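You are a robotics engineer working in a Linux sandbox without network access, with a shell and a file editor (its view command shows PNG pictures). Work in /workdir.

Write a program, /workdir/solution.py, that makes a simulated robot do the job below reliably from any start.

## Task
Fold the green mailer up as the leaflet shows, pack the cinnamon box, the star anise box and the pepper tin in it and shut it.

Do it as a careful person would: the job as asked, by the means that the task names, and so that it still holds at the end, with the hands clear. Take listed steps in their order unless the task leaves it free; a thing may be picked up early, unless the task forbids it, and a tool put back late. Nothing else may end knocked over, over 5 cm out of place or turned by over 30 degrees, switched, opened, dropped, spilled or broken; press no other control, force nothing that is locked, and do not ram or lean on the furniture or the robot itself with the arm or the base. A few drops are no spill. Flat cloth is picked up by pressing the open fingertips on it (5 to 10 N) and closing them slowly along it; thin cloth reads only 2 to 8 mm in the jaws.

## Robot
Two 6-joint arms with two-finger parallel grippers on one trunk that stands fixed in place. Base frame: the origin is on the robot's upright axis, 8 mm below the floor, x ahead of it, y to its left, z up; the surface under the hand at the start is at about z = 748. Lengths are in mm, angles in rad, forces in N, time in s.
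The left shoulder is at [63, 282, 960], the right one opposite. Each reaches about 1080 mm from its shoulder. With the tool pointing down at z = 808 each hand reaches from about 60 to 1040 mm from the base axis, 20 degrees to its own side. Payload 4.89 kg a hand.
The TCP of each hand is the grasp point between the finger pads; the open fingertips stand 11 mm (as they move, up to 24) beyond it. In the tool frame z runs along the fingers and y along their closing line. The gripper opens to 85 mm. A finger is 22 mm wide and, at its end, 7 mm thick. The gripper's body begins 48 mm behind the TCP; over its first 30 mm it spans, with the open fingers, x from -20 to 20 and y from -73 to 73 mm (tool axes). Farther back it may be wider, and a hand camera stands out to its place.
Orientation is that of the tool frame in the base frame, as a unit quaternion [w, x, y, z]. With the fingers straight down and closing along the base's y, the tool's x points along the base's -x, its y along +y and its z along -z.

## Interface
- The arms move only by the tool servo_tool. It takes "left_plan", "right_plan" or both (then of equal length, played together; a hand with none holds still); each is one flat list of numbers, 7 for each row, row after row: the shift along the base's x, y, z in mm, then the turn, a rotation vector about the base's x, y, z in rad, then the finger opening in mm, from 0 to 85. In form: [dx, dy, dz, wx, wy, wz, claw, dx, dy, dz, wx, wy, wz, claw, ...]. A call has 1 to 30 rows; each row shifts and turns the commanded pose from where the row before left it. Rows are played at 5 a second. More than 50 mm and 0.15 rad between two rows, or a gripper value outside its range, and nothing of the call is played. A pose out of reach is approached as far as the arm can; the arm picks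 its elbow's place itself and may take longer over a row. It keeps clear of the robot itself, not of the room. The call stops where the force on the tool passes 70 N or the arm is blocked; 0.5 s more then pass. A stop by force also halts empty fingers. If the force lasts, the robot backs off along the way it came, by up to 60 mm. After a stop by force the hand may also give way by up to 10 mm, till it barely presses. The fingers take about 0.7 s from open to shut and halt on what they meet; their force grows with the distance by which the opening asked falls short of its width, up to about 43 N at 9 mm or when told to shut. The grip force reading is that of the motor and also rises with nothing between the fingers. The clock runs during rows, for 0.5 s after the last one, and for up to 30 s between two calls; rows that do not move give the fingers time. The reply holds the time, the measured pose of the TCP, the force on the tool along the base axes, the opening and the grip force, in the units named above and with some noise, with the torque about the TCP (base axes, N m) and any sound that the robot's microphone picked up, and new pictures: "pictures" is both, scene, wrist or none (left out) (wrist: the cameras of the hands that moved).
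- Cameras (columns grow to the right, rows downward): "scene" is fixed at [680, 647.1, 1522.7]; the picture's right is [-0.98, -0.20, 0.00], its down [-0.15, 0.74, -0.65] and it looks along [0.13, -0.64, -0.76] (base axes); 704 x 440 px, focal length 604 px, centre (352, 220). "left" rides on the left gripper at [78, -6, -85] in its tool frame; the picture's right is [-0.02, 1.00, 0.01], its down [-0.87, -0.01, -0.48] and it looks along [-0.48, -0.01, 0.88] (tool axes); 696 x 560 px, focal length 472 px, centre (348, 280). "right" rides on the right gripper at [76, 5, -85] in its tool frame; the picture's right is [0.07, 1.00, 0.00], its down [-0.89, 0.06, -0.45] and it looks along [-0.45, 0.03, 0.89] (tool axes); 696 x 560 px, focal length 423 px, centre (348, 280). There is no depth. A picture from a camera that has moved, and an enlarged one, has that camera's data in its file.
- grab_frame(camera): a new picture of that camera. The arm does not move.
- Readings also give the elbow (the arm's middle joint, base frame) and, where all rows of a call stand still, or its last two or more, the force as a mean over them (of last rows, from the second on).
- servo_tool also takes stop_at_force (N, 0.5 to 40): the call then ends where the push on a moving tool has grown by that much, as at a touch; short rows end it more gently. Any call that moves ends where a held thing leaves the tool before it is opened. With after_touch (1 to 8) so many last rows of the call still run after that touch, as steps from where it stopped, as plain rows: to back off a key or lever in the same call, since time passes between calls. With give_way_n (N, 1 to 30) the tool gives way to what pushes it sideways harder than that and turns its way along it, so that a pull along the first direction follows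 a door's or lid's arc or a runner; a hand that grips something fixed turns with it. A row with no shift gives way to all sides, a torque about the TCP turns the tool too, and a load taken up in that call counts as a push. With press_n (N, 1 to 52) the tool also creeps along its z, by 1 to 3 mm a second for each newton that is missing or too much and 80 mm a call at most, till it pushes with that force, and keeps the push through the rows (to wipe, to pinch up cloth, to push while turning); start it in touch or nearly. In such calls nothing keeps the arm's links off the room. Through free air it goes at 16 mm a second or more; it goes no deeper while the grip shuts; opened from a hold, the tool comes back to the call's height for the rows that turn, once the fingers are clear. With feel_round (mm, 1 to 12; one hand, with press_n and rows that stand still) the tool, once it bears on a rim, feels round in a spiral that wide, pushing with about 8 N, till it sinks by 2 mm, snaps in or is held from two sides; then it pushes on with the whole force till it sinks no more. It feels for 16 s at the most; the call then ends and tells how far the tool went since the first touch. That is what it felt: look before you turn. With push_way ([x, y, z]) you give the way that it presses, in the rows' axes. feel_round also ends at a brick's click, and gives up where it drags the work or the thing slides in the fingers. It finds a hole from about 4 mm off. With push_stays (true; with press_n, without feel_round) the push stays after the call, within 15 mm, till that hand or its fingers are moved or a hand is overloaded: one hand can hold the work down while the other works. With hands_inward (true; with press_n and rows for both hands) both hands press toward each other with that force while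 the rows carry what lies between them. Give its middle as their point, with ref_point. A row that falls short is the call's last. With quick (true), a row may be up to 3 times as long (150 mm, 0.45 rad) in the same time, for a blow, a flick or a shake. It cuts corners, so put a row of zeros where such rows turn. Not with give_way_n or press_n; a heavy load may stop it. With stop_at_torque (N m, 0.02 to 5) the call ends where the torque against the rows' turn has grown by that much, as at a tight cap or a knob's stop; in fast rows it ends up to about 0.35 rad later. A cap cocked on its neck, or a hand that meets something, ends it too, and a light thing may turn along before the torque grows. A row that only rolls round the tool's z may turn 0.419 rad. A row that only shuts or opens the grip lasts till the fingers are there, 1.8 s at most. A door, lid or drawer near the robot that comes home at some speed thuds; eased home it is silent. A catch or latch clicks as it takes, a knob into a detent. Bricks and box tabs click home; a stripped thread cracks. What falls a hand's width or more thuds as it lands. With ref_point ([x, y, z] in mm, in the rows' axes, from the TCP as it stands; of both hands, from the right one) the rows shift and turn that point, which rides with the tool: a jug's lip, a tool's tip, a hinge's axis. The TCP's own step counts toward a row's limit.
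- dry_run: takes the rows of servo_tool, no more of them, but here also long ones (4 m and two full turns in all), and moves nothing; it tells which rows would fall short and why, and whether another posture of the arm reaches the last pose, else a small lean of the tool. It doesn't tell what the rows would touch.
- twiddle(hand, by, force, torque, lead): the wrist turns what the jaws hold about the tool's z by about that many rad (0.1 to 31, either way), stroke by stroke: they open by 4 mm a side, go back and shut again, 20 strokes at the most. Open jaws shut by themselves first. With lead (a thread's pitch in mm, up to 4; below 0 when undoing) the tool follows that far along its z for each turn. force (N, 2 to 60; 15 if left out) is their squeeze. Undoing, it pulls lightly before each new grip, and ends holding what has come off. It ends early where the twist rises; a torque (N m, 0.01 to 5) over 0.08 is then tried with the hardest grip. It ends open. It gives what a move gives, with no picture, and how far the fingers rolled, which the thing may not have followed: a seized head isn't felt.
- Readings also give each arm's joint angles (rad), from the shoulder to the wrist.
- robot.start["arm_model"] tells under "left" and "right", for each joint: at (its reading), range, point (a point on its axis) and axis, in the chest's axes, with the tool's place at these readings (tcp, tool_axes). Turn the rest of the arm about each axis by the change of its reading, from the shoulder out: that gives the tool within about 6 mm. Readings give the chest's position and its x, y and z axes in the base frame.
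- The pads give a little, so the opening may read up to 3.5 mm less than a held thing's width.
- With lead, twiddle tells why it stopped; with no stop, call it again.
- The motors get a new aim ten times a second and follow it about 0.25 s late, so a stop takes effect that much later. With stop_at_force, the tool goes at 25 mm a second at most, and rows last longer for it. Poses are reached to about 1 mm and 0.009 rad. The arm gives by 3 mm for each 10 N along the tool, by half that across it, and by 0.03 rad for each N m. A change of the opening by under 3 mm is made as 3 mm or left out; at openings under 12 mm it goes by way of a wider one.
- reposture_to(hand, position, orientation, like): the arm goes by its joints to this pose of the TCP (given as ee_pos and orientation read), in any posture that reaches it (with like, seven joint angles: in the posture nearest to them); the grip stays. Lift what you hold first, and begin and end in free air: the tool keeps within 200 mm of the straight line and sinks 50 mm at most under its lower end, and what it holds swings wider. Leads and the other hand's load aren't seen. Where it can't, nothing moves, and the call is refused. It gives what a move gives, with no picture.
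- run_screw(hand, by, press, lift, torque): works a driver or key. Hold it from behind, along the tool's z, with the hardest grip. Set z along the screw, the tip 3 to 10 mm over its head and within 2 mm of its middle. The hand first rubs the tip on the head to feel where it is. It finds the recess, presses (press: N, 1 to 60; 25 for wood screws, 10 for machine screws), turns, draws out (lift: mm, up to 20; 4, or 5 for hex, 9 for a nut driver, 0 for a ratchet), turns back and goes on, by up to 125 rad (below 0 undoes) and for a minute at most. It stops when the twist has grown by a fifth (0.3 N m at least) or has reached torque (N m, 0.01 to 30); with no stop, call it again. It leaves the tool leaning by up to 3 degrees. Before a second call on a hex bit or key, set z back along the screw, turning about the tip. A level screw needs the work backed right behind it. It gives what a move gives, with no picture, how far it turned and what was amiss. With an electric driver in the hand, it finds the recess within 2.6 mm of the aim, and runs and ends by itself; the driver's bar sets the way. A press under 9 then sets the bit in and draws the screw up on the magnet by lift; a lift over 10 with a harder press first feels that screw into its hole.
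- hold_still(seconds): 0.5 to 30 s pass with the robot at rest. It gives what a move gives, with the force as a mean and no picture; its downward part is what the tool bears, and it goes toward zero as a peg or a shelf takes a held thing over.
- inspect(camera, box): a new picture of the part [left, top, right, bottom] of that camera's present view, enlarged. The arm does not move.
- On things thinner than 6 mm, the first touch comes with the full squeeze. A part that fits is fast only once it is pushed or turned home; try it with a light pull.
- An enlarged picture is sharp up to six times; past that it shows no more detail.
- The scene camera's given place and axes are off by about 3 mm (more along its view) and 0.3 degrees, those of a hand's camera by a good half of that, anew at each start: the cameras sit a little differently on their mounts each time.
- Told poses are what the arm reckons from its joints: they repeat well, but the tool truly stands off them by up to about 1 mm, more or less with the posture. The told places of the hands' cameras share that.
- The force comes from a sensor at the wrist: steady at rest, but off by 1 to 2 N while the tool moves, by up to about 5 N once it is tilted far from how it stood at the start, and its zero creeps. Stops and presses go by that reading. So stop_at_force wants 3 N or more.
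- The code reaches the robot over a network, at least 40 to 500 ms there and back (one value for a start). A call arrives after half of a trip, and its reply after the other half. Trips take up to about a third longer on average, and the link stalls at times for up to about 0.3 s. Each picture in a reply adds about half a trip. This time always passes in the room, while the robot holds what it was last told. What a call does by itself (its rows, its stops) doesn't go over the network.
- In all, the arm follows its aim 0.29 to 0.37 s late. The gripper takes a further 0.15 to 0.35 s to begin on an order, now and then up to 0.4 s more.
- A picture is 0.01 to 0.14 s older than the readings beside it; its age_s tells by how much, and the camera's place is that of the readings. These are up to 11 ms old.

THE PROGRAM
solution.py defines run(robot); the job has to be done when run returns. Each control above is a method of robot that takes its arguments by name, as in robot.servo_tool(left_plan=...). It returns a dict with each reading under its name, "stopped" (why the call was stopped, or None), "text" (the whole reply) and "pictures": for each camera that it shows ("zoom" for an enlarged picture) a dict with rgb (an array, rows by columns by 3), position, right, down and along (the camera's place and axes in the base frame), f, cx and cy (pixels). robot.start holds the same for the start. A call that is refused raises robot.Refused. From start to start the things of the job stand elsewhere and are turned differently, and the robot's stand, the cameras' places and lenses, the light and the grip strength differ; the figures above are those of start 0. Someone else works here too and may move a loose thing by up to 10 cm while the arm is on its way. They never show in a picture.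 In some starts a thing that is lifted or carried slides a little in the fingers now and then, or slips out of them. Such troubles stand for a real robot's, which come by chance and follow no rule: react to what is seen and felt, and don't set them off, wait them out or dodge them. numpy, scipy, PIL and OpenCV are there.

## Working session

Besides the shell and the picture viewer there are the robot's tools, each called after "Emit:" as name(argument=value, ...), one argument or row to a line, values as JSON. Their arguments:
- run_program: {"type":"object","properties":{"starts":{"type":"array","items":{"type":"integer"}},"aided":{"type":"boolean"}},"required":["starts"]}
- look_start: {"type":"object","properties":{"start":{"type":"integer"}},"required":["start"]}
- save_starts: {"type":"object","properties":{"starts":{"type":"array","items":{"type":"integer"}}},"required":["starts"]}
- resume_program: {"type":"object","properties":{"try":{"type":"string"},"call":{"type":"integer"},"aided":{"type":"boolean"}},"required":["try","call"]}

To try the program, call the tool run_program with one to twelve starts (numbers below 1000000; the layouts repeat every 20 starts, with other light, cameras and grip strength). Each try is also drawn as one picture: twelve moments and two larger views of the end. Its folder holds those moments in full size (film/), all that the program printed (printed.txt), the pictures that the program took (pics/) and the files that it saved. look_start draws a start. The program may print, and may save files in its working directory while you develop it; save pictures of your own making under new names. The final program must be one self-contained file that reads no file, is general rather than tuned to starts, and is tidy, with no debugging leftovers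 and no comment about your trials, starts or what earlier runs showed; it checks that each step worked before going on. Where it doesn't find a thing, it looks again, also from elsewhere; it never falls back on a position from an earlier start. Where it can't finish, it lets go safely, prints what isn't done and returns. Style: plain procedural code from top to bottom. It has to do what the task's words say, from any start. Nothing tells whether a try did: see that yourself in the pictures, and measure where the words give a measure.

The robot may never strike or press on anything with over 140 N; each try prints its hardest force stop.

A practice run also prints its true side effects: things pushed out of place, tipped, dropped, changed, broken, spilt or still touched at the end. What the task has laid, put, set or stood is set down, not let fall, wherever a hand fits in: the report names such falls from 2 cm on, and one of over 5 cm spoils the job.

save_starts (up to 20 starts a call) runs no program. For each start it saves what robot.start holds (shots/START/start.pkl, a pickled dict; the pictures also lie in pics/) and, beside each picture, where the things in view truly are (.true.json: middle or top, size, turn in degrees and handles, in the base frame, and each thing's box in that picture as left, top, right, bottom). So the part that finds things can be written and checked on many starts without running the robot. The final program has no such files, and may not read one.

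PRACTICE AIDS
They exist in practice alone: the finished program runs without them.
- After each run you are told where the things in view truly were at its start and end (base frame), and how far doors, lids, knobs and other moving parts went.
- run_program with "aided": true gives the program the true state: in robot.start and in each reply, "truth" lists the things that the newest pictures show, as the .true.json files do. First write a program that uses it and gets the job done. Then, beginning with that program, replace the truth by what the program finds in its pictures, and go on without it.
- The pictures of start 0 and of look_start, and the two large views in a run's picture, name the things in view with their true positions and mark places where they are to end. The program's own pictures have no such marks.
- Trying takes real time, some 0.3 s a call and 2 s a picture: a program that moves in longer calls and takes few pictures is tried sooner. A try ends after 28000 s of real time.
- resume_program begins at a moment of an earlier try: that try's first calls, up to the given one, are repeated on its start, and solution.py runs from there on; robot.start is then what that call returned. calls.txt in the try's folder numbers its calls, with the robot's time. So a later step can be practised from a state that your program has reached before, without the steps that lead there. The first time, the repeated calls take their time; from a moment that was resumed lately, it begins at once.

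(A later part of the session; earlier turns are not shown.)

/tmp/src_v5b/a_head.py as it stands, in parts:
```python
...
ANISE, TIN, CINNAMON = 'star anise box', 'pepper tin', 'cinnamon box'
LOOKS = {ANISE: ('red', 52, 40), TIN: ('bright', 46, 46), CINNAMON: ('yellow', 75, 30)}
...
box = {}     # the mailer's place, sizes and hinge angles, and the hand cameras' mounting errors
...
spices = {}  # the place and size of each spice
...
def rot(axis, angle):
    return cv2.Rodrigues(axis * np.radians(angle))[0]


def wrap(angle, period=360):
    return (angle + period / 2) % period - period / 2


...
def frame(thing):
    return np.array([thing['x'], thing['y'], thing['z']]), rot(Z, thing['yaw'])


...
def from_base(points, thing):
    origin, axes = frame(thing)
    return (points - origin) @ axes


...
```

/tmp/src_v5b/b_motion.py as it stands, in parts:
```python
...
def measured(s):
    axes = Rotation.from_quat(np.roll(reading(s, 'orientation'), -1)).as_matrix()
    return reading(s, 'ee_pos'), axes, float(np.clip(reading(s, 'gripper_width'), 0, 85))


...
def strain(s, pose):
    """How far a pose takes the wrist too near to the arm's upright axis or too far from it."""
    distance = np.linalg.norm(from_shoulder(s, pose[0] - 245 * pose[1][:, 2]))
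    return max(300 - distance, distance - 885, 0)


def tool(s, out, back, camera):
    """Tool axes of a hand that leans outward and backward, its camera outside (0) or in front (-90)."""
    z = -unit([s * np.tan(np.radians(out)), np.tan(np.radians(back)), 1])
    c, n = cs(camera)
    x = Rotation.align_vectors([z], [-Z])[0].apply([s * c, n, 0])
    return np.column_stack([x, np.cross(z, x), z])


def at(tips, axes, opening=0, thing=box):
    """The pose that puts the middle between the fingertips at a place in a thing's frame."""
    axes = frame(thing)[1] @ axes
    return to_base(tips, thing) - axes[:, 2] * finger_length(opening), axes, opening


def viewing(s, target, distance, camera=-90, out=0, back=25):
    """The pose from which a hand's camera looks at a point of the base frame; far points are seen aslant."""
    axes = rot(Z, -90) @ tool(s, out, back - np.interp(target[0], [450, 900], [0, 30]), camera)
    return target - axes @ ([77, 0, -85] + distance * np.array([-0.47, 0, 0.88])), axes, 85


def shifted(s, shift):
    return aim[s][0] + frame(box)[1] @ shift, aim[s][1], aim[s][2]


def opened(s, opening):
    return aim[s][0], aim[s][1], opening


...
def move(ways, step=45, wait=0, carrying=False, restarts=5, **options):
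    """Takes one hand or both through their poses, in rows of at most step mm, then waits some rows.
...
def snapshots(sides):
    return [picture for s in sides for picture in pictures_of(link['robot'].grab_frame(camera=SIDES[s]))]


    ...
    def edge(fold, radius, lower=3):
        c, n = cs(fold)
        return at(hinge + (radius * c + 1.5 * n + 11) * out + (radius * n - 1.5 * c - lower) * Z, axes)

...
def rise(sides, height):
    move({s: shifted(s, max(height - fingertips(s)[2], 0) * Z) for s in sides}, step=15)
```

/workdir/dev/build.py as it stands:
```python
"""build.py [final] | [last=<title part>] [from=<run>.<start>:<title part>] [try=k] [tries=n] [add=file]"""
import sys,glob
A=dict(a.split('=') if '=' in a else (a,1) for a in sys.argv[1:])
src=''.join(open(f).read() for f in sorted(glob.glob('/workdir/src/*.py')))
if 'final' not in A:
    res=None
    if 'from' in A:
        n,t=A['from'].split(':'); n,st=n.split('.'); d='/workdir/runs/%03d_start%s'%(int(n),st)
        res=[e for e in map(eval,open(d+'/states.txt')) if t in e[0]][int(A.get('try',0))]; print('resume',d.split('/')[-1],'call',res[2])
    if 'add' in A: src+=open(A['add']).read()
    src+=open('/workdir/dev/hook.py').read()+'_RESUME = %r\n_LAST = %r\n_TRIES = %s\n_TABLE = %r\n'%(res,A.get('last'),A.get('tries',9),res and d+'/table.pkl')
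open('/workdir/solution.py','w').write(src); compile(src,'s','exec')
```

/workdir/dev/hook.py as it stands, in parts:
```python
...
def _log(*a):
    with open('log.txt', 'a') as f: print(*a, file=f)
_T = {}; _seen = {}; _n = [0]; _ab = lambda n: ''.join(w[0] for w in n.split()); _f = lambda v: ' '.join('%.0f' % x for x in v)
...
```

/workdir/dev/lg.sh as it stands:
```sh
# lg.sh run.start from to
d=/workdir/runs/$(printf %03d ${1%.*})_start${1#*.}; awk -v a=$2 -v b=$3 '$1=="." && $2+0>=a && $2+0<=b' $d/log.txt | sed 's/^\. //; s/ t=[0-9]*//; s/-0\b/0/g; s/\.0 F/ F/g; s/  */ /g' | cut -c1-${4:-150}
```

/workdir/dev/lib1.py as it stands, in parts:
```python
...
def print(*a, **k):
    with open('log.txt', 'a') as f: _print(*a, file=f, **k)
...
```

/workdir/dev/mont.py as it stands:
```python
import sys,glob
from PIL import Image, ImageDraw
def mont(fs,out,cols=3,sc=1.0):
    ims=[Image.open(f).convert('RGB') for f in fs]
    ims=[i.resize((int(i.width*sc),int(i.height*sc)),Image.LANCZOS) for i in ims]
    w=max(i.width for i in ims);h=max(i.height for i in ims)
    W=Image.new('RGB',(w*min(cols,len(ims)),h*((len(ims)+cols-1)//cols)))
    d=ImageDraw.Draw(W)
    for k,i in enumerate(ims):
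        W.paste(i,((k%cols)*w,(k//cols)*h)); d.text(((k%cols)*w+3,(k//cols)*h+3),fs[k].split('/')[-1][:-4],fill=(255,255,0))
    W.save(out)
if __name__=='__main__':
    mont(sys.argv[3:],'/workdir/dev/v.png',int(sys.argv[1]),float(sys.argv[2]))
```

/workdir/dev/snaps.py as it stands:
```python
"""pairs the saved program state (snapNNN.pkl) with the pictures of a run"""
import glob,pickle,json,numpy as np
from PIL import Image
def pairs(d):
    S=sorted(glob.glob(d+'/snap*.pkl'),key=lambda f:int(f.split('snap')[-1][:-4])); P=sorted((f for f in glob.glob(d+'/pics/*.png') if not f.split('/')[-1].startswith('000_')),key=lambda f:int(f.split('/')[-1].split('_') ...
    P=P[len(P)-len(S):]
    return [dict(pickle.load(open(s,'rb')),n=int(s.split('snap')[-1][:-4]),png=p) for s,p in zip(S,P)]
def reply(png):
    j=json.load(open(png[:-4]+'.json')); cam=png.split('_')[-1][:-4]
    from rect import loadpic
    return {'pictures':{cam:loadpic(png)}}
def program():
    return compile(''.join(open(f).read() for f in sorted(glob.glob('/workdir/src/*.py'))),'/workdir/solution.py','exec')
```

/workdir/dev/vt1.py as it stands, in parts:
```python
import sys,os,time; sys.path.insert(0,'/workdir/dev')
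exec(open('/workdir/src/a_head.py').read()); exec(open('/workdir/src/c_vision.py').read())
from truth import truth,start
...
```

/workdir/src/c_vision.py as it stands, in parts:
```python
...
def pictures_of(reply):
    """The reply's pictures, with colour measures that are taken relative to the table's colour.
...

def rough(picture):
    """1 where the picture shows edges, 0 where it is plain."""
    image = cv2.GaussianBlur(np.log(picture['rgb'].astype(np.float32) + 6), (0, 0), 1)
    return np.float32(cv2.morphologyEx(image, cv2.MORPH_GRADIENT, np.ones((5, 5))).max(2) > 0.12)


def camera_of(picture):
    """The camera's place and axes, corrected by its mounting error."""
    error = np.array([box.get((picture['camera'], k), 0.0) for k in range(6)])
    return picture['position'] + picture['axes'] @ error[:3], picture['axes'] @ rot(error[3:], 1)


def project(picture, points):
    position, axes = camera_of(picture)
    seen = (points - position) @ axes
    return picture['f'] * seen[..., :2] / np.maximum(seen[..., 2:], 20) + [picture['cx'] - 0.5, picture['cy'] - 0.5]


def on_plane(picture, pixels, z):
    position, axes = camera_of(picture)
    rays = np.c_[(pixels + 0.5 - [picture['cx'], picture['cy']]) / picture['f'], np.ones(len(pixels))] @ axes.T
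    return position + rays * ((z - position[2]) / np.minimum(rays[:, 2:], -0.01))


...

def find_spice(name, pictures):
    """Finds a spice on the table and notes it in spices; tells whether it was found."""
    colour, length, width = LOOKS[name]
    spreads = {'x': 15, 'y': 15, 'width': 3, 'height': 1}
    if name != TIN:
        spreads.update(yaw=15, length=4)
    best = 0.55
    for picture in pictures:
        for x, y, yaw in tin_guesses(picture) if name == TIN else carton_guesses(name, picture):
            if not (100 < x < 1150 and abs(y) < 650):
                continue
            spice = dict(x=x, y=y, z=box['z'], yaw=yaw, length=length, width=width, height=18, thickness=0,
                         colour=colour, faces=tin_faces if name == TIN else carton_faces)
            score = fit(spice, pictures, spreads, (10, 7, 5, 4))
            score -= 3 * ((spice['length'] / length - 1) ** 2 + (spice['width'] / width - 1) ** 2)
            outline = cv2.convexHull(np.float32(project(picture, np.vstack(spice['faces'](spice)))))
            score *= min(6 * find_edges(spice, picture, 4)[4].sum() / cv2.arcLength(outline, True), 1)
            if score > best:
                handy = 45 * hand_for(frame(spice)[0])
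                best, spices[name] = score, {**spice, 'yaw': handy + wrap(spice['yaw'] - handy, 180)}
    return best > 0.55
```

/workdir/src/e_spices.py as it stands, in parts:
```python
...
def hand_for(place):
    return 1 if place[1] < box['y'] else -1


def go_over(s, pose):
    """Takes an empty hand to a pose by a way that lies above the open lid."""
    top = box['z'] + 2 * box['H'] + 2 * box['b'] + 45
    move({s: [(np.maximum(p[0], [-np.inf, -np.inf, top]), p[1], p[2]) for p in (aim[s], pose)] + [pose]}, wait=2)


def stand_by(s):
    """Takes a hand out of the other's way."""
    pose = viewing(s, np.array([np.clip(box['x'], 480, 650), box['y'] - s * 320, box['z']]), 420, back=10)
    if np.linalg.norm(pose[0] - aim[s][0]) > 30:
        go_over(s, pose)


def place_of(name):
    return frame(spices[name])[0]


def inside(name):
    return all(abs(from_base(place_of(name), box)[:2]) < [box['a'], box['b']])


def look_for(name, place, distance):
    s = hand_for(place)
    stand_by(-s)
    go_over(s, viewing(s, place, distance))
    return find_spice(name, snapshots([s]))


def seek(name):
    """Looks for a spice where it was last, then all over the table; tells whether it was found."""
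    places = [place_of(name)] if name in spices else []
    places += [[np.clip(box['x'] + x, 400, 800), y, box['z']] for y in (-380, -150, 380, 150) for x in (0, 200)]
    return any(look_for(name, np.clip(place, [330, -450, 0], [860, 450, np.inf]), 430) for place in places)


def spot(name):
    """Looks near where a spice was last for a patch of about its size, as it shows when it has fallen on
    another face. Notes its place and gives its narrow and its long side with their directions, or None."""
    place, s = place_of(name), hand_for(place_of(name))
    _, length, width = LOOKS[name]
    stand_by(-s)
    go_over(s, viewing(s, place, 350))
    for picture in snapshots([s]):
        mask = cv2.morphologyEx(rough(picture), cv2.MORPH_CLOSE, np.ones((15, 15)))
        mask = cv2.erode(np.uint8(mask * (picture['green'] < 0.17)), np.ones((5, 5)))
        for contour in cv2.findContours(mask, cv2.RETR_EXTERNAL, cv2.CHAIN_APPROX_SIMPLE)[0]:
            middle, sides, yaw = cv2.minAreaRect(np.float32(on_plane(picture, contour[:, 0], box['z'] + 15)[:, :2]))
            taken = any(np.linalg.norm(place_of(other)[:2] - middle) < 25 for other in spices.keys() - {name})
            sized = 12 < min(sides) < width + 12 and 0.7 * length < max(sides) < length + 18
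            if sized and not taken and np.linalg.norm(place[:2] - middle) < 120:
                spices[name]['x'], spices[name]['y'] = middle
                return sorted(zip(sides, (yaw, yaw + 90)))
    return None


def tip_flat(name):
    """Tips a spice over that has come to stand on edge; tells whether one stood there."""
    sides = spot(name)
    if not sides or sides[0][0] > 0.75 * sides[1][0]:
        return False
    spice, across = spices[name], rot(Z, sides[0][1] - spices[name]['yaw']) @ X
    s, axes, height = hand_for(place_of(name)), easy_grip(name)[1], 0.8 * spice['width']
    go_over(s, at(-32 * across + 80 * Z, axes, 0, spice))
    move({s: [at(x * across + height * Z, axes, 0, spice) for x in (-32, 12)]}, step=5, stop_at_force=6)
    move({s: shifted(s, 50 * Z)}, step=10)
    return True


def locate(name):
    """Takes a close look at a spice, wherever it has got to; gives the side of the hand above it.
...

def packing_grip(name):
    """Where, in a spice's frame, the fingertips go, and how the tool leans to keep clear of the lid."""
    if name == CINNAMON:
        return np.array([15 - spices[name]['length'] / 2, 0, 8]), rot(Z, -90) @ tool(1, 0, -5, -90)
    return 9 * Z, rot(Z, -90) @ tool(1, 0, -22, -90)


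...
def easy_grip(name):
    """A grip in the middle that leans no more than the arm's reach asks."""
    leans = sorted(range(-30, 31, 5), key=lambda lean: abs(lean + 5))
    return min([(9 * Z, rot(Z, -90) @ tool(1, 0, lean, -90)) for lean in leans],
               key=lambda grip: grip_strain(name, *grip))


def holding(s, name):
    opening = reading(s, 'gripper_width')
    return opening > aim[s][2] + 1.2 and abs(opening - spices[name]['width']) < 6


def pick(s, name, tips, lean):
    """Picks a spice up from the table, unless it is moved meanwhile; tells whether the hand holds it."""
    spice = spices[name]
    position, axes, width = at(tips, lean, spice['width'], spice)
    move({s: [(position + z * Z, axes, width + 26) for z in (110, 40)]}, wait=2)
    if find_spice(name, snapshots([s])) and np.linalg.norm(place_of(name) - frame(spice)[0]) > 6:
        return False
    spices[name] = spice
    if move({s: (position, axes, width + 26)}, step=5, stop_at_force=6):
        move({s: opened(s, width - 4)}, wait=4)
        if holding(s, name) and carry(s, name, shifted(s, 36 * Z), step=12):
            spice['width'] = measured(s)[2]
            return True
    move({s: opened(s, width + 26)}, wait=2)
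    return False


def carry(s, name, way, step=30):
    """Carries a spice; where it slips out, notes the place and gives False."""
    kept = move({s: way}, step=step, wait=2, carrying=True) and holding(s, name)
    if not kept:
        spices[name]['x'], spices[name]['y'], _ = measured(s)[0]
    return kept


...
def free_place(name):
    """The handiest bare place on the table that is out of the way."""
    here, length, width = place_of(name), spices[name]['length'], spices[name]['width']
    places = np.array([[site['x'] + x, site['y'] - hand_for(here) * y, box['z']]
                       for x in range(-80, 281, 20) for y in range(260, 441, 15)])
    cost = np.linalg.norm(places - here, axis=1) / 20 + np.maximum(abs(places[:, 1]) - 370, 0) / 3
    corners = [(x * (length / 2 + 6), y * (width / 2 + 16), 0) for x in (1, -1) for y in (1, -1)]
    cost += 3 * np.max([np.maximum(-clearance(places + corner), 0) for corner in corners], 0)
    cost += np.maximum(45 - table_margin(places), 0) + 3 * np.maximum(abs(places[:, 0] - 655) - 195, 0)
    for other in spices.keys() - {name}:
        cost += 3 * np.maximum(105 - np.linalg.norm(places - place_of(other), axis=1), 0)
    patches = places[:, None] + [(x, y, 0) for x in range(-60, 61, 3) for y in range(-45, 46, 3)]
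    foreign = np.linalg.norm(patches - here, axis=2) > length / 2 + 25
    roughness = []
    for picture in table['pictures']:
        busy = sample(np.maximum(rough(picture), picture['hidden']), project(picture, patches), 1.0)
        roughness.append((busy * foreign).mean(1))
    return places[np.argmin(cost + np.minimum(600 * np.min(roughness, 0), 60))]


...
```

```bash
cd /workdir && python3 dev/build.py final; sh dev/lg.sh 94.272 92 104 150; cat > /tmp/sp.py <<'EOF'
import sys; sys.path.insert(0,'/workdir/dev')
import snaps
P=[e for e in snaps.pairs('/workdir/runs/094_start272') if 92<=e['n']<=104]
print(' '.join(e['png'] for e in P))
EOF
python3 dev/mont.py 3 0.7 $(python3 /tmp/sp.py); python3 /tmp/sp.py
```

```text
92 go_over:3 R[291 211 228] w85 F[0 2 0] box 0 0 0
94 go_over:3 R[260 246 80] w0 F[0 1 0] box 0 0 0
95 tip_flat:8 R[276 205 39] w0 F[1 1 -1] box 0 0 0
96 tip_flat:9 R[276 205 89] w0 F[-1 0 -1] box 0 0 0
97 go_over:3 R[279 209 160] w85 F[0 1 -1] box 0 0 0
99 pick:4 R[292 183 55] w72.5 F[0 0 0] box 0 0 0
101 look:2 R[293 183 82] w72.5 F[0 1 -1] L[-163 -300 274] w84.8 F[1 -1 0] box 0 0 0
102 look:6 R[195 36 254] w85 F[0 1 -1] L[-52 -179 254] w84.8 F[0 -1 0] box 0 0 0
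/workdir/runs/094_start272/pics/117_right.png /workdir/runs/094_start272/pics/123_right.png /workdir/runs/094_start272/pics/125_right.png /workdir/runs/094_start272/pics/129_right.png /workdir/runs/094_start272/pics/130_left.png
```

View /workdir/dev/v.png

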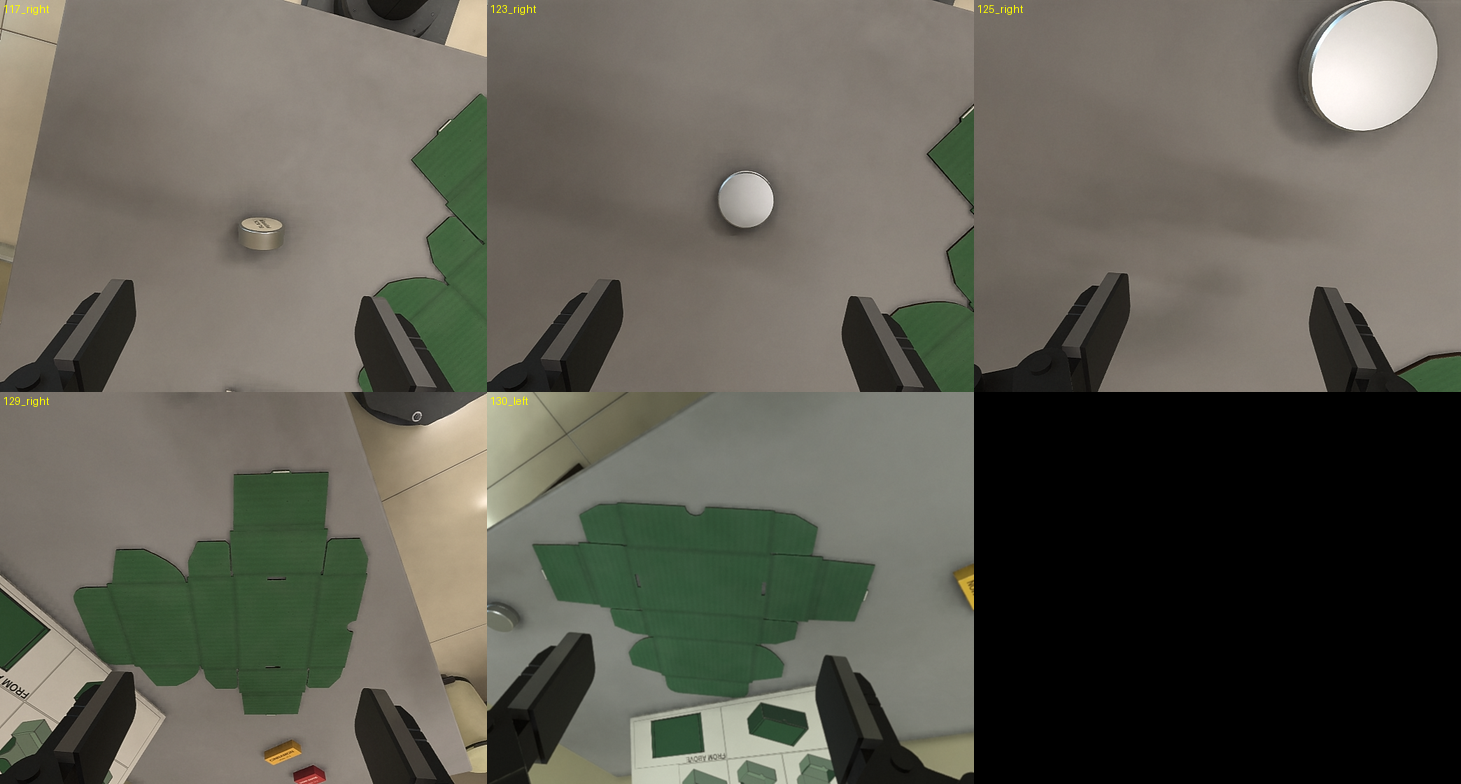

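```bash
cd /workdir && grep 'pepp' runs/094_start272/log.txt | grep -i 'held\|moved' | tail -3; cat > /tmp/sp2.py <<'EOF'
import sys; sys.path.insert(0,'/workdir/dev')
import snaps, numpy as np, cv2
G={}; exec(snaps.program(),G); globals().update({k:v for k,v in G.items() if not k.startswith('__')})
for run,name in (('093_start274',TIN),('094_start272',TIN),('094_start272',CINNAMON)):
    n=0
    for e in snaps.pairs('/workdir/runs/'+run):
        t=e['T'].get(name)
        if not t or not 60<t['tilt']<120: continue
        box.update(e['box']); ps=pictures_of(snaps.reply(e['png']))
        if not ps: continue
        p=ps[0]; c=np.array(t['centre']); px=project(p,c)
        if np.linalg.norm(px-[348,280])>90 or n>2: continue
        n+=1; out=[]
        image = cv2.GaussianBlur(np.log(p['rgb'].astype(np.float32) + 6), (0, 0), 1)
        for level in (0.12,0.16,0.2,0.25):
            r=np.float32(cv2.morphologyEx(image, cv2.MORPH_GRADIENT, np.ones((5, 5))).max(2) > level)
            mask = cv2.morphologyEx(r, cv2.MORPH_CLOSE, np.ones((15, 15)))
            mask = cv2.erode(np.uint8(mask * (p['green'] < 0.17)), np.ones((5, 5)))
            for contour in cv2.findContours(mask, cv2.RETR_EXTERNAL, cv2.CHAIN_APPROX_SIMPLE)[0]:
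                middle, sides, yaw = cv2.minAreaRect(np.float32(on_plane(p, contour[:, 0], box['z'] + 15)[:, :2]))
                if np.linalg.norm(c[:2]-middle)<40 and max(sides)>15:
                    s=sorted(zip(sides,(yaw,yaw+90))); out.append('%.2f: %.0fx%.0f dir %.0f off %s'%(level,s[0][0],s[1][0],s[0][1],(middle-c[:2]).round()))
        print(run,name[:4],e['n'],'dist %.0f'%np.linalg.norm(p['position']-c),' | '.join(out))
EOF
python3 /tmp/sp2.py
```

```text
. held 67 pepp 577 -353 758 > 581 -356 758 rel -2 -3 24 tilt 81
. held 94 pepp 581 -356 758 > 544 -353 744 rel 28 2 49 tilt 180
. held 98 pepp 544 -353 744 > 477 -312 744 rel 70 41 53 tilt 180
093_start274 pepp 41 dist 259 0.12: 27x54 dir 84 off [0. 0.] | 0.16: 23x52 dir 85 off [ 0. -1.] | 0.20: 22x42 dir 88 off [ 5. -1.] | 0.25: 21x23 dir 89 off [ 3. -1.]
093_start274 pepp 43 dist 409 0.12: 31x54 dir 88 off [-0.  3.] | 0.16: 27x53 dir 87 off [-1.  1.] | 0.20: 23x51 dir 82 off [-2. -1.] | 0.25: 21x41 dir 88 off [-6. -1.]
093_start274 pepp 57 dist 370 0.12: 31x50 dir 87 off [-0.  3.] | 0.16: 27x48 dir 91 off [0. 1.] | 0.20: 23x40 dir 89 off [ 3. -1.] | 0.25: 22x35 dir 89 off [ 1. -1.]
094_start272 pepp 71 dist 255 0.12: 42x55 dir 2 off [ 5. -4.] | 0.16: 2x22 dir 177 off [20. -2.] | 0.16: 19x50 dir 4 off [-5. -3.] | 0.20: 1x15 dir 1 off [21.  1.] | 0.20: 17x46 dir 179 off [-6. -1.] | 0.25: 17x43 dir 4 off [-6.  0.]
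094_start272 pepp 73 dist 405 0.12: 46x53 dir 138 off [-1. -0.] | 0.16: 36x54 dir 10 off [ 3. -2.] | 0.20: 35x51 dir 4 off [ 2. -3.] | 0.25: 29x41 dir 148 off [-5.  1.]
094_start272 pepp 75 dist 405 0.12: 38x57 dir 4 off [ 1. -4.] | 0.16: 36x55 dir 4 off [ 2. -3.] | 0.20: 34x44 dir 4 off [2. 0.] | 0.25: 17x42 dir 177 off [-7.  0.]
094_start272 cinn 124 dist 261 0.12: 37x82 dir 20 off [1. 1.] | 0.16: 33x80 dir 20 off [1. 0.] | 0.20: 31x78 dir 20 off [ 2. -0.] | 0.25: 30x77 dir 20 off [ 2. -1.]
```

```bash
cd /workdir && python3 - <<'EOF'
p='src/e_spices.py'; s=open(p).read()
s=s.replace("cv2.morphologyEx(rough(picture), cv2.MORPH_CLOSE","cv2.morphologyEx(rough(picture, 0.16), cv2.MORPH_CLOSE")
s=s.replace("np.maximum(rough(picture), picture","np.maximum(rough(picture, 0.12), picture")
s=s.replace("sides[0][0] > 0.75 * sides[1][0]","sides[0][0] > 0.85 * sides[1][0]")
open(p,'w').write(s)
p='src/c_vision.py'; s=open(p).read()
s=s.replace('''def rough(picture):
    """1 where the picture shows edges, 0 where it is plain."""''','''def rough(picture, contrast):
    """1 where the picture shows edges of some contrast, 0 where it is plain."""''')
s=s.replace("np.ones((5, 5))).max(2) > 0.12)","np.ones((5, 5))).max(2) > contrast)")
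open(p,'w').write(s)
EOF
cat > dev/onedge.py <<'EOF'


def lone():
    return min(LOOKS, key=lambda n: sum(hand_for(place_of(o)) == hand_for(place_of(n)) for o in LOOKS))


def stand_on_edge(attempt, lengthwise, turn):
    name = lone(); s = locate(name); sp = spices[name]
    lengthwise = name == CINNAMON or name == ANISE and lengthwise
    th = {**sp, 'yaw': wrap(sp['yaw'] + 90 * lengthwise - 45 * s, 180) + 45 * s if name != TIN else 0}
    w, up = (sp['length'], sp['width']) if lengthwise else (sp['width'], sp['length'] if name != TIN else sp['width'])
    A = lambda l: rot(Z, -90) @ tool(1, 0, l, -90)
    go_over(s, at(100 * Z, A(0), min(w + 20, 85), th))
    move({s: at(70 * Z, A(45), min(w + 20, 85), th)})
    move({s: at(11 * Z, A(45), min(w + 20, 85), th)}, step=8, stop_at_force=8)
    move({s: at(10.5 * Z, A(45), w - 4, th)}, wait=4)
    g = {**th, 'x': 620, 'y': -s * 330, 'yaw': turn}
    move({s: [at(60 * Z, A(45), w - 4, th), at(70 * Z, A(0), w - 4, g), at(70 * Z, A(-45), w - 4, g), at((up / 2 + 12) * Z, A(-45), w - 4, g)]}, step=10)
    move({s: shifted(s, -20 * Z)}, step=2, stop_at_force=4)
    move({s: opened(s, min(w + 12, 85))}, wait=3)
    move({s: [shifted(s, 70 * Z), at(130 * Z, A(0), 85, g)]}, step=10)
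    sp.update(x=g['x'] + 15, y=g['y'] - 15)
    _log('  stood', name, _T[name]['centre'], _T[name]['tilt'])
    for _ in range(3):
        s = locate(name)
        _log('  then', _T[name]['centre'], _T[name]['tilt'], 'found', place_of(name), 'call', _n[0])
        ok = pick(s, name, *easy_grip(name)); _log('  pick', ok)
        if ok:
            move({s: shifted(s, -45 * Z)}, step=3, stop_at_force=4); move({s: opened(s, 70)}, wait=2); break


_spot = spot
def spot(name):
    r = _spot(name); _log('  spot', r and np.array(r).round().tolist(), place_of(name), 'true', _T[name]['centre'], _T[name]['tilt'], 'call', _n[0]); return r


_all = steps
def steps():
    return _all()[:1] + [('a', {}, stand_on_edge, 1, 0), ('b', {}, stand_on_edge, 0, 40), ('c', {}, stand_on_edge, 1, -50)]
EOF
python3 dev/build.py add=dev/onedge.py tries=2 && echo ok
```

```text
ok
```

Emit:
run_program(
  starts=[279,276,275],
  aided=true,
)

```text
start 279: the program ran to its end; ended at 380 s after 150 calls; force stops 0; side effects: none; picture: runs/095_start279/film.png
truly, at the start (base frame, mm): green mailer middle [494.0, -29.0, 745.0], turned -101.0 degrees; green mailer inside top [499.0, -30.0, 747.0], turned -101.0 degrees; star anise box middle [662.0, 318.0, 752.0], turned 53.0 degrees; pepper tin middle [712.0, 132.0, 752.0], turned 137.0 degrees; green mailer right back ear middle [556.0, -158.0, 745.0], turned to 0.0 degrees (shut 90.0, open 0.0); green mailer right lid wing middle [642.0, -164.0, 745.0], turned to 0.0 degrees (shut 90.0, open 0.0); green mailer left inner wall middle [530.0, 158.0, 745.0], turned to -0.0 degrees (shut 90.0, open 0.0); green mailer left wall top middle [524.0, 127.0, 745.0], turned to -0.0 degrees (shut 90.0, open 0.0); green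 mailer right wall top middle [465.0, -185.0, 745.0], turned to -0.0 degrees (shut 90.0, open 0.0); green mailer right outer wall middle [471.0, -152.0, 745.0], turned to -0.0 degrees (shut 90.0, open 0.0); green mailer right inner wall middle [459.0, -216.0, 745.0], turned to -0.0 degrees (shut 90.0, open 0.0); green mailer left outer wall middle [518.0, 94.0, 745.0], turned to -0.0 degrees (shut 90.0, open 0.0); green mailer back wall middle [579.0, -45.0, 745.0], turned to -0.0 degrees (shut 90.0, open 0.0); green mailer left front ear middle [433.0, 101.0, 745.0], turned to -0.0 degrees (shut 90.0, open 0.0); green mailer lid middle [661.0, -60.0, 745.0], turned to -0.0 degrees (shut 90.0, open 0.0); green mailer left back ear middle [599.0, 69.0, 745.0], turned to 0.0 degrees (shut 90.0, open 0.0)
truly, at the end (base frame, mm): green mailer middle [494.0, -29.0, 745.0], turned -101.0 degrees; cinnamon box middle [622.0, -331.0, 758.0], turned -140.0 degrees; green mailer inside top [499.0, -30.0, 747.0], turned -101.0 degrees; star anise box middle [662.0, 318.0, 752.0], turned 53.0 degrees; pepper tin middle [554.0, 330.0, 752.0], turned 137.0 degrees; green mailer left front ear middle [433.0, 101.0, 745.0], turned to 0.0 degrees (shut 90.0, open 0.0); green mailer right inner wall middle [459.0, -216.0, 745.0], turned to -0.0 degrees (shut 90.0, open 0.0); green mailer right wall top middle [465.0, -185.0, 745.0], turned to -0.0 degrees (shut 90.0, open 0.0); green mailer right outer wall middle [471.0, -152.0, 745.0], turned to -0.0 degrees (shut 90.0, open 0.0); green mailer right front ear middle [390.0, -127.0, 745.0], turned to -0.0 degrees (shut 90.0, open 0.0); green mailer left wall top middle [524.0, 127.0, 745.0], turned to -0.0 degrees (shut 90.0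, open 0.0); green mailer left outer wall middle [518.0, 94.0, 745.0], turned to 0.0 degrees (shut 90.0, open 0.0); green mailer left inner wall middle [530.0, 158.0, 745.0], turned to -0.0 degrees (shut 90.0, open 0.0); green mailer right back ear middle [556.0, -158.0, 745.0], turned to 0.0 degrees (shut 90.0, open 0.0); green mailer front wall middle [411.0, -13.0, 745.0], turned to 0.0 degrees (shut 90.0, open 0.0); green mailer left back ear middle [599.0, 69.0, 745.0], turned to 0.0 degrees (shut 90.0, open 0.0)
truly, parts that move: green mailer right back ear turns from 90 (shut) to 0 (open) degrees: 0 at the start, 0 to 0 on the way, 0 at the end; green mailer right lid wing turns from 90 (shut) to 0 (open) degrees: 0 at the start, 0 to 0 on the way, 0 at the end; green mailer left inner wall turns from 90 (shut) to 0 (open) degrees: -0 at the start, -0 to -0 on the way, -0 at the end; green mailer left wall top turns from 90 (shut) to 0 (open) degrees: -0 at the start, -0 to -0 on the way, -0 at the end; green mailer right wall top turns from 90 (shut) to 0 (open) degrees: -0 at the start, -0 to -0 on the way, -0 at the end; green mailer right outer wall turns from 90 (shut) to 0 (open) degrees: -0 at the start, -0 to -0 on the way, -0 at the end; green mailer right inner wall turns from 90 (shut) to 0 (open) degrees: -0 at the start, -0 to -0 on the way, -0 at the end; green mailer left outer wall turns from 90 (shut) to 0 (open) degrees: -0 at the start, -0 to -0 on the way, 0 at the end

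start 276: the program ran to its end; ended at 373 s after 168 calls; force stops 0; side effects: none; picture: runs/095_start276/film.png
truly, at the start (base frame, mm): green mailer middle [417.0, -52.0, 741.0], turned -52.0 degrees; cinnamon box middle [390.0, 239.0, 749.0], turned -177.0 degrees; green mailer inside top [420.0, -49.0, 742.0], turned -52.0 degrees; star anise box middle [317.0, -290.0, 749.0], turned 76.0 degrees; pepper tin middle [527.0, 253.0, 748.0], turned 102.0 degrees; green mailer left lid wing middle [495.0, 134.0, 741.0], turned to 0.0 degrees (shut 90.0, open 0.0); green mailer tuck flap middle [621.0, 108.0, 741.0], turned to -0.0 degrees (shut 90.0, open 0.0); green mailer right inner wall middle [532.0, -200.0, 741.0], turned to -0.0 degrees (shut 90.0, open 0.0); green mailer right wall top middle [511.0, -173.0, 741.0], turned to -0.0 degrees (shut 90.0, open 0.0); green mailer right outer wall middle [489.0, -145.0, 741.0], turned to -0.0 degrees (shut 90.0, open 0.0); green mailer right back ear middle [551.0, -83.0, 741.0], turned to 0.0 degrees (shut 90.0, open 0.0); green mailer right front ear middle [414.0, -190.0, 741.0], turned to -0.0 degrees (shut 90.0, open 0.0); green mailer lid middle [555.0, 56.0, 741.0], turned to -0.0 degrees (shut 90.0, open 0.0); green mailer left back ear middle [419.0, 86.0, 741.0], turned to 0.0 degrees (shut 90.0, open 0.0); mailer leaflet middle [776.0, 30.0, 872.0], turned -91.0 degrees; green mailer right lid wing middle [616.0, -21.0, 741.0], turned to 0.0 degrees (shut 90.0, open 0.0)
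truly, at the end (base frame, mm): green mailer middle [417.0, -52.0, 741.0], turned -52.0 degrees; cinnamon box middle [626.0, 315.0, 749.0], turned -180.0 degrees; green mailer inside top [420.0, -49.0, 742.0], turned -52.0 degrees; star anise box middle [620.0, -331.0, 758.0], turned -91.0 degrees; pepper tin middle [526.0, 360.0, 748.0], turned 102.0 degrees; green mailer left inner wall middle [301.0, 96.0, 741.0], turned to -0.0 degrees (shut 90.0, open 0.0); green mailer left wall top middle [323.0, 69.0, 741.0], turned to -0.0 degrees (shut 90.0, open 0.0); green mailer right front ear middle [414.0, -190.0, 741.0], turned to 0.0 degrees (shut 90.0, open 0.0); green mailer left back ear middle [419.0, 86.0, 741.0], turned to 0.0 degrees (shut 90.0, open 0.0); green mailer left outer wall middle [344.0, 41.0, 741.0], turned to 0.0 degrees (shut 90.0, open 0.0); green mailer front wall middle [347.0, -107.0, 741.0], turned to 0.0 degrees (shut 90.0, open 0.0); green mailer left lid wing middle [495.0, 134.0, 741.0], turned to 0.0 degrees (shut 90.0, open 0.0); green mailer right outer wall middle [489.0, -145.0, 741.0], turned to -0.0 degrees (shut 90.0, open 0.0); green mailer right wall top middle [511.0, -173.0, 741.0], turned to -0.0 degrees (shut 90.0, open 0.0); green mailer left front ear middle [282.0, -21.0, 741.0], turned to -0.0 degrees (shut 90.0, open 0.0); green mailer back wall middle [487.0, 3.0, 741.0], turned to -0.0 degrees (shut 90.0, open 0.0)
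truly, parts that move: green mailer left lid wing turns from 90 (shut) to 0 (open) degrees: 0 at the start, 0 to 0 on the way, 0 at the end; green mailer tuck flap turns from 90 (shut) to 0 (open) degrees: -0 at the start, -0 to -0 on the way, -0 at the end; green mailer right inner wall turns from 90 (shut) to 0 (open) degrees: -0 at the start, -0 to -0 on the way, 0 at the end; green mailer right wall top turns from 90 (shut) to 0 (open) degrees: -0 at the start, -0 to -0 on the way, -0 at the end; green mailer right outer wall turns from 90 (shut) to 0 (open) degrees: -0 at the start, -0 to -0 on the way, -0 at the end; green mailer right back ear turns from 90 (shut) to 0 (open) degrees: 0 at the start, 0 to 0 on the way, 0 at the end; green mailer right front ear turns from 90 (shut) to 0 (open) degrees: -0 at the start, -0 to -0 on the way, 0 at the end; green mailer lid turns from 90 (shut) to 0 (open) degrees: -0 at the start, -0 to -0 on the way, 0 at the end

start 275: the program ran to its end; ended at 425 s after 195 calls; force stops 0; side effects: none; picture: runs/095_start275/film.png
truly, at the start (base frame, mm): green mailer middle [434.0, -64.0, 734.0], turned -93.0 degrees; cinnamon box middle [566.0, 238.0, 742.0], turned 101.0 degrees; green mailer inside top [438.0, -64.0, 736.0], turned -93.0 degrees; star anise box middle [513.0, 371.0, 741.0], turned -126.0 degrees; pepper tin middle [420.0, -296.0, 741.0], turned -52.0 degrees; green mailer right lid wing middle [583.0, -170.0, 734.0], turned to 0.0 degrees (shut 90.0, open 0.0); green mailer right back ear middle [505.0, -176.0, 734.0], turned to 0.0 degrees (shut 90.0, open 0.0); green mailer right inner wall middle [424.0, -240.0, 734.0], turned to -0.0 degrees (shut 90.0, open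 0.0); green mailer right wall top middle [426.0, -211.0, 734.0], turned to -0.0 degrees (shut 90.0, open 0.0); green mailer lid middle [588.0, -72.0, 734.0], turned to -0.0 degrees (shut 90.0, open 0.0); green mailer left inner wall middle [443.0, 111.0, 734.0], turned to -0.0 degrees (shut 90.0, open 0.0); green mailer right outer wall middle [427.0, -180.0, 734.0], turned to -0.0 degrees (shut 90.0, open 0.0); green mailer tuck flap middle [661.0, -76.0, 734.0], turned to -0.0 degrees (shut 90.0, open 0.0); green mailer left wall top middle [442.0, 82.0, 734.0], turned to -0.0 degrees (shut 90.0, open 0.0); green mailer back wall middle [512.0, -68.0, 734.0], turned to -0.0 degrees (shut 90.0, open 0.0); green mailer left back ear middle [516.0, 40.0, 734.0], turned to 0.0 degrees (shut 90.0, open 0.0)
truly, at the end (base frame, mm): green mailer middle [434.0, -64.0, 734.0], turned -93.0 degrees; cinnamon box middle [674.0, 284.0, 742.0], turned 180.0 degrees; green mailer inside top [438.0, -64.0, 736.0], turned -93.0 degrees; star anise box middle [513.0, 371.0, 741.0], turned -126.0 degrees; pepper tin middle [610.0, -316.0, 741.0], turned -91.0 degrees; green mailer right inner wall middle [424.0, -240.0, 734.0], turned to -0.0 degrees (shut 90.0, open 0.0); green mailer right wall top middle [426.0, -210.0, 734.0], turned to 0.0 degrees (shut 90.0, open 0.0); green mailer left front ear middle [362.0, 48.0, 734.0], turned to 0.0 degrees (shut 90.0, open 0.0); green mailer left inner wall middle [443.0, 112.0, 734.0], turned to -0.0 degrees (shut 90.0, open 0.0); green mailer right front ear middle [351.0, -168.0, 734.0], turned to 0.0 degrees (shut 90.0, open 0.0); green mailer left wall top middle [441.0, 82.0, 734.0], turned to -0.0 degrees (shut 90.0, open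 0.0); green mailer right outer wall middle [428.0, -180.0, 734.0], turned to 0.0 degrees (shut 90.0, open 0.0); green mailer left outer wall middle [440.0, 52.0, 734.0], turned to 0.0 degrees (shut 90.0, open 0.0); green mailer right back ear middle [505.0, -176.0, 734.0], turned to 0.0 degrees (shut 90.0, open 0.0); green mailer left back ear middle [516.0, 40.0, 734.0], turned to 0.0 degrees (shut 90.0, open 0.0); green mailer front wall middle [356.0, -60.0, 734.0], turned to 0.0 degrees (shut 90.0, open 0.0)
truly, parts that move: green mailer right lid wing turns from 90 (shut) to 0 (open) degrees: 0 at the start, 0 to 0 on the way, 0 at the end; green mailer right back ear turns from 90 (shut) to 0 (open) degrees: 0 at the start, 0 to 0 on the way, 0 at the end; green mailer right inner wall turns from 90 (shut) to 0 (open) degrees: -0 at the start, -0 to -0 on the way, -0 at the end; green mailer right wall top turns from 90 (shut) to 0 (open) degrees: -0 at the start, -0 to -0 on the way, 0 at the end; green mailer lid turns from 90 (shut) to 0 (open) degrees: -0 at the start, -0 to -0 on the way, 0 at the end; green mailer left inner wall turns from 90 (shut) to 0 (open) degrees: -0 at the start, -0 to -0 on the way, -0 at the end; green mailer right outer wall turns from 90 (shut) to 0 (open) degrees: -0 at the start, -0 to -0 on the way, 0 at the end; green mailer tuck flap turns from 90 (shut) to 0 (open) degrees: -0 at the start, -0 to -0 on the way, -0 at the end
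```

```bash
cd /workdir && python3 dev/build.py final; for n in 279 276 275; do echo == $n; grep -v '^\. ' runs/095_start$n/log.txt | cut -c1-150 | grep -v '^stand_on\|^prepare' | head -30; done
```

```text
== 279
  stood cinnamon box [621.0, -330.0, 758.0] 90
  then [621.0, -330.0, 758.0] 90 found [ 623.1 -329.3  742.9] call 72
  pick False
  then [623.0, -329.0, 758.0] 90 found [ 625.7 -329.8  742.9] call 79
  pick False
  then [626.0, -329.0, 758.0] 90 found [ 628.4 -329.9  742.9] call 86
  pick False
  ! 101 stand_on_edge ['the right wrist leant on something, up to 11 N']
  stood cinnamon box [617.0, -334.0, 752.0] 180
  then [617.0, -334.0, 752.0] 180 found [ 617.1 -334.   742.9] call 108
  pick True
  stood cinnamon box [620.0, -329.0, 758.0] 90
  then [620.0, -329.0, 758.0] 90 found [ 622.1 -328.6  742.9] call 132
  pick False
  then [620.0, -330.0, 758.0] 90 found [ 623.  -330.2  742.9] call 139
  pick True
end t=378
== 276
  stood star anise box [619.0, -331.0, 758.0] 90
  then [619.0, -331.0, 758.0] 90 found [ 615.  -330.   738.5] call 73
  pick False
  then [619.0, -331.0, 758.0] 90 found [ 616.2 -331.2  738.5] call 80
  pick False
  then [619.0, -331.0, 758.0] 90 found [ 616.  -331.4  738.5] call 87
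  pick False
  stood star anise box [620.0, -332.0, 758.0] 90
  then [620.0, -332.0, 758.0] 90 found [ 615.6 -331.4  738.5] call 109
  pick False
  then [620.0, -332.0, 758.0] 90 found [ 616.5 -332.5  738.5] call 116
  pick False
  then [620.0, -332.0, 758.0] 90 found [ 616.5 -332.2  738.5] call 123
  pick False
  stood star anise box [620.0, -331.0, 758.0] 90
  then [620.0, -331.0, 758.0] 90 found [ 615.8 -330.8  738.5] call 145
  pick False
  then [620.0, -331.0, 758.0] 90 found [ 616.9 -332.   738.5] call 152
  pick False
  then [620.0, -331.0, 758.0] 90 found [ 616.5 -331.6  738.5] call 159
  pick False
end t=372
== 275
  stood pepper tin [622.0, -330.0, 754.0] 82
  spot [[20.0, 1.0], [49.0, 91.0]] [ 617.7 -332.2  731.5] true [622.0, -330.0, 754.0] 82 call 82
  then [649.0, -334.0, 741.0] 0 found [ 649.1 -334.1  731.5] call 87
  pick True
  stood pepper tin [653.0, -339.0, 753.0] 82
  spot [[39.0, 156.0], [39.0, 66.0]] [ 649.5 -342.9  731.5] true [653.0, -339.0, 753.0] 82 call 134
  spot [[39.0, 6.0], [40.0, 96.0]] [ 654.9 -340.2  731.5] true [653.0, -339.0, 753.0] 82 call 136
  then [653.0, -339.0, 753.0] 82 found [ 654.9 -340.2  731.5] call 136
  pick True
  spot [[36.0, 167.0], [40.0, 77.0]] [ 653.8 -342.2  731.5] true [653.0, -340.0, 754.0] 82 call 172
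  spot [[38.0, 168.0], [43.0, 78.0]] [ 654.6 -344.3  731.5] true [653.0, -340.0, 754.0] 82 call 174
  stood pepper tin [610.0, -318.0, 741.0] 180
  then [610.0, -318.0, 741.0] 180 found [ 609.7 -317.8  731.5] call 184
  pick True
end t=424
```

```bash
cd /workdir && python3 - <<'EOF'
p='src/e_spices.py'; s=open(p).read()
old=s[s.index("def spot(name):"):s.index("def packing_grip")]
new='''def spot(name):
    """Looks near where a spice was last for a patch of about its size, as it shows when it has fallen
    on another face; tells whether there is one."""
    place, s = place_of(name), hand_for(place_of(name))
    _, length, width = LOOKS[name]
    stand_by(-s)
    go_over(s, viewing(s, place, 350))
    for picture in snapshots([s]):
        mask = cv2.morphologyEx(rough(picture, 0.16), cv2.MORPH_CLOSE, np.ones((15, 15)))
        mask = cv2.erode(np.uint8(mask * (picture['green'] < 0.17)), np.ones((5, 5)))
        for contour in cv2.findContours(mask, cv2.RETR_EXTERNAL, cv2.CHAIN_APPROX_SIMPLE)[0]:
            (x, y), sides, yaw = cv2.minAreaRect(np.float32(on_plane(picture, contour[:, 0], box['z'] + 15)[:, :2]))
            taken = any(np.linalg.norm(place_of(other)[:2] - [x, y]) < 25 for other in spices.keys() - {name})
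            sized = 12 < min(sides) < width + 12 and 0.7 * length < max(sides) < length + 18
            if sized and not taken and np.linalg.norm(place[:2] - [x, y]) < 120:
                spices[name] = handy({**spices[name], 'x': x, 'y': y, 'yaw': yaw + 90 * np.argmax(sides)})
                return True
    return False


def tip_flat(name):
    """Passes the fingertips across a spice, so high that they tip it over only if it stands on edge."""
    s, across = hand_for(place_of(name)), handy({**spices[name], 'yaw': spices[name]['yaw'] + 90})
    height = 0.78 * LOOKS[name][2]
    ways = [[at([sense * x, 0, z], rot(Z, -90) @ tool(1, 0, -15 * sense, -90), 0, across)
             for x, z in ((-35, 80), (-35, height), (12, height))] for sense in (1, -1)]
    way = min(ways, key=lambda way: strain(s, way[0]))
    go_over(s, way[0])
    move({s: way[1:]}, step=5, stop_at_force=6)
    rise([s], 80)


def locate(name):
    """Takes a close look at a spice, wherever it has got to; gives the side of the hand above it.
    One that is recognised nowhere may lie askew in the mailer, stand on edge or lie upside down."""
    for _ in range(4):
        place = place_of(name)
        by_the_lid = abs(from_base(place, box)[0]) < box['a'] + 120
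        if look_for(name, place, 350 if by_the_lid else 280):
            if np.linalg.norm(place_of(name) - place) < 40:
                return hand_for(place)
        elif not seek(name):
            if inside(name) or not spot(name):
                break
            tip_flat(name)
    if not inside(name) and not spot(name):
        raise RuntimeError(f'the {name} was not found')
    return hand_for(place_of(name))


'''
s=s.replace(old,new)
old=s[s.index("        if holding(s, name) and carry(s, name, shifted(s, 36"):s.index("def carry(")]
new='''    gripped = holding(s, name)
    if gripped and carry(s, name, shifted(s, 36 * Z), step=12):
        spice['width'] = measured(s)[2]
        return True
    move({s: opened(s, width + 26)}, wait=2)
    if not gripped:
        tip_flat(name)
    return False


'''
s=s.replace(old,new)
open(p,'w').write(s)
p='src/c_vision.py'; s=open(p).read()
old='''                handy = 45 * hand_for(frame(spice)[0])
                best, spices[name] = score, {**spice, 'yaw': handy + wrap(spice['yaw'] - handy, 180)}
'''
assert old in s
s=s.replace(old,'''                best, spices[name] = score, handy(spice)
''')
s=s.replace('''def find_spice(name, pictures):''','''def handy(spice):
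    """The spice, taken the other way round if that suits the hand on its side better."""
    best = 45 * hand_for(frame(spice)[0])
    return {**spice, 'yaw': best + wrap(spice['yaw'] - best, 180)}


def find_spice(name, pictures):''')
open(p,'w').write(s)
EOF
python3 dev/build.py add=dev/onedge.py tries=2 && echo ok
```

```text
ok
```

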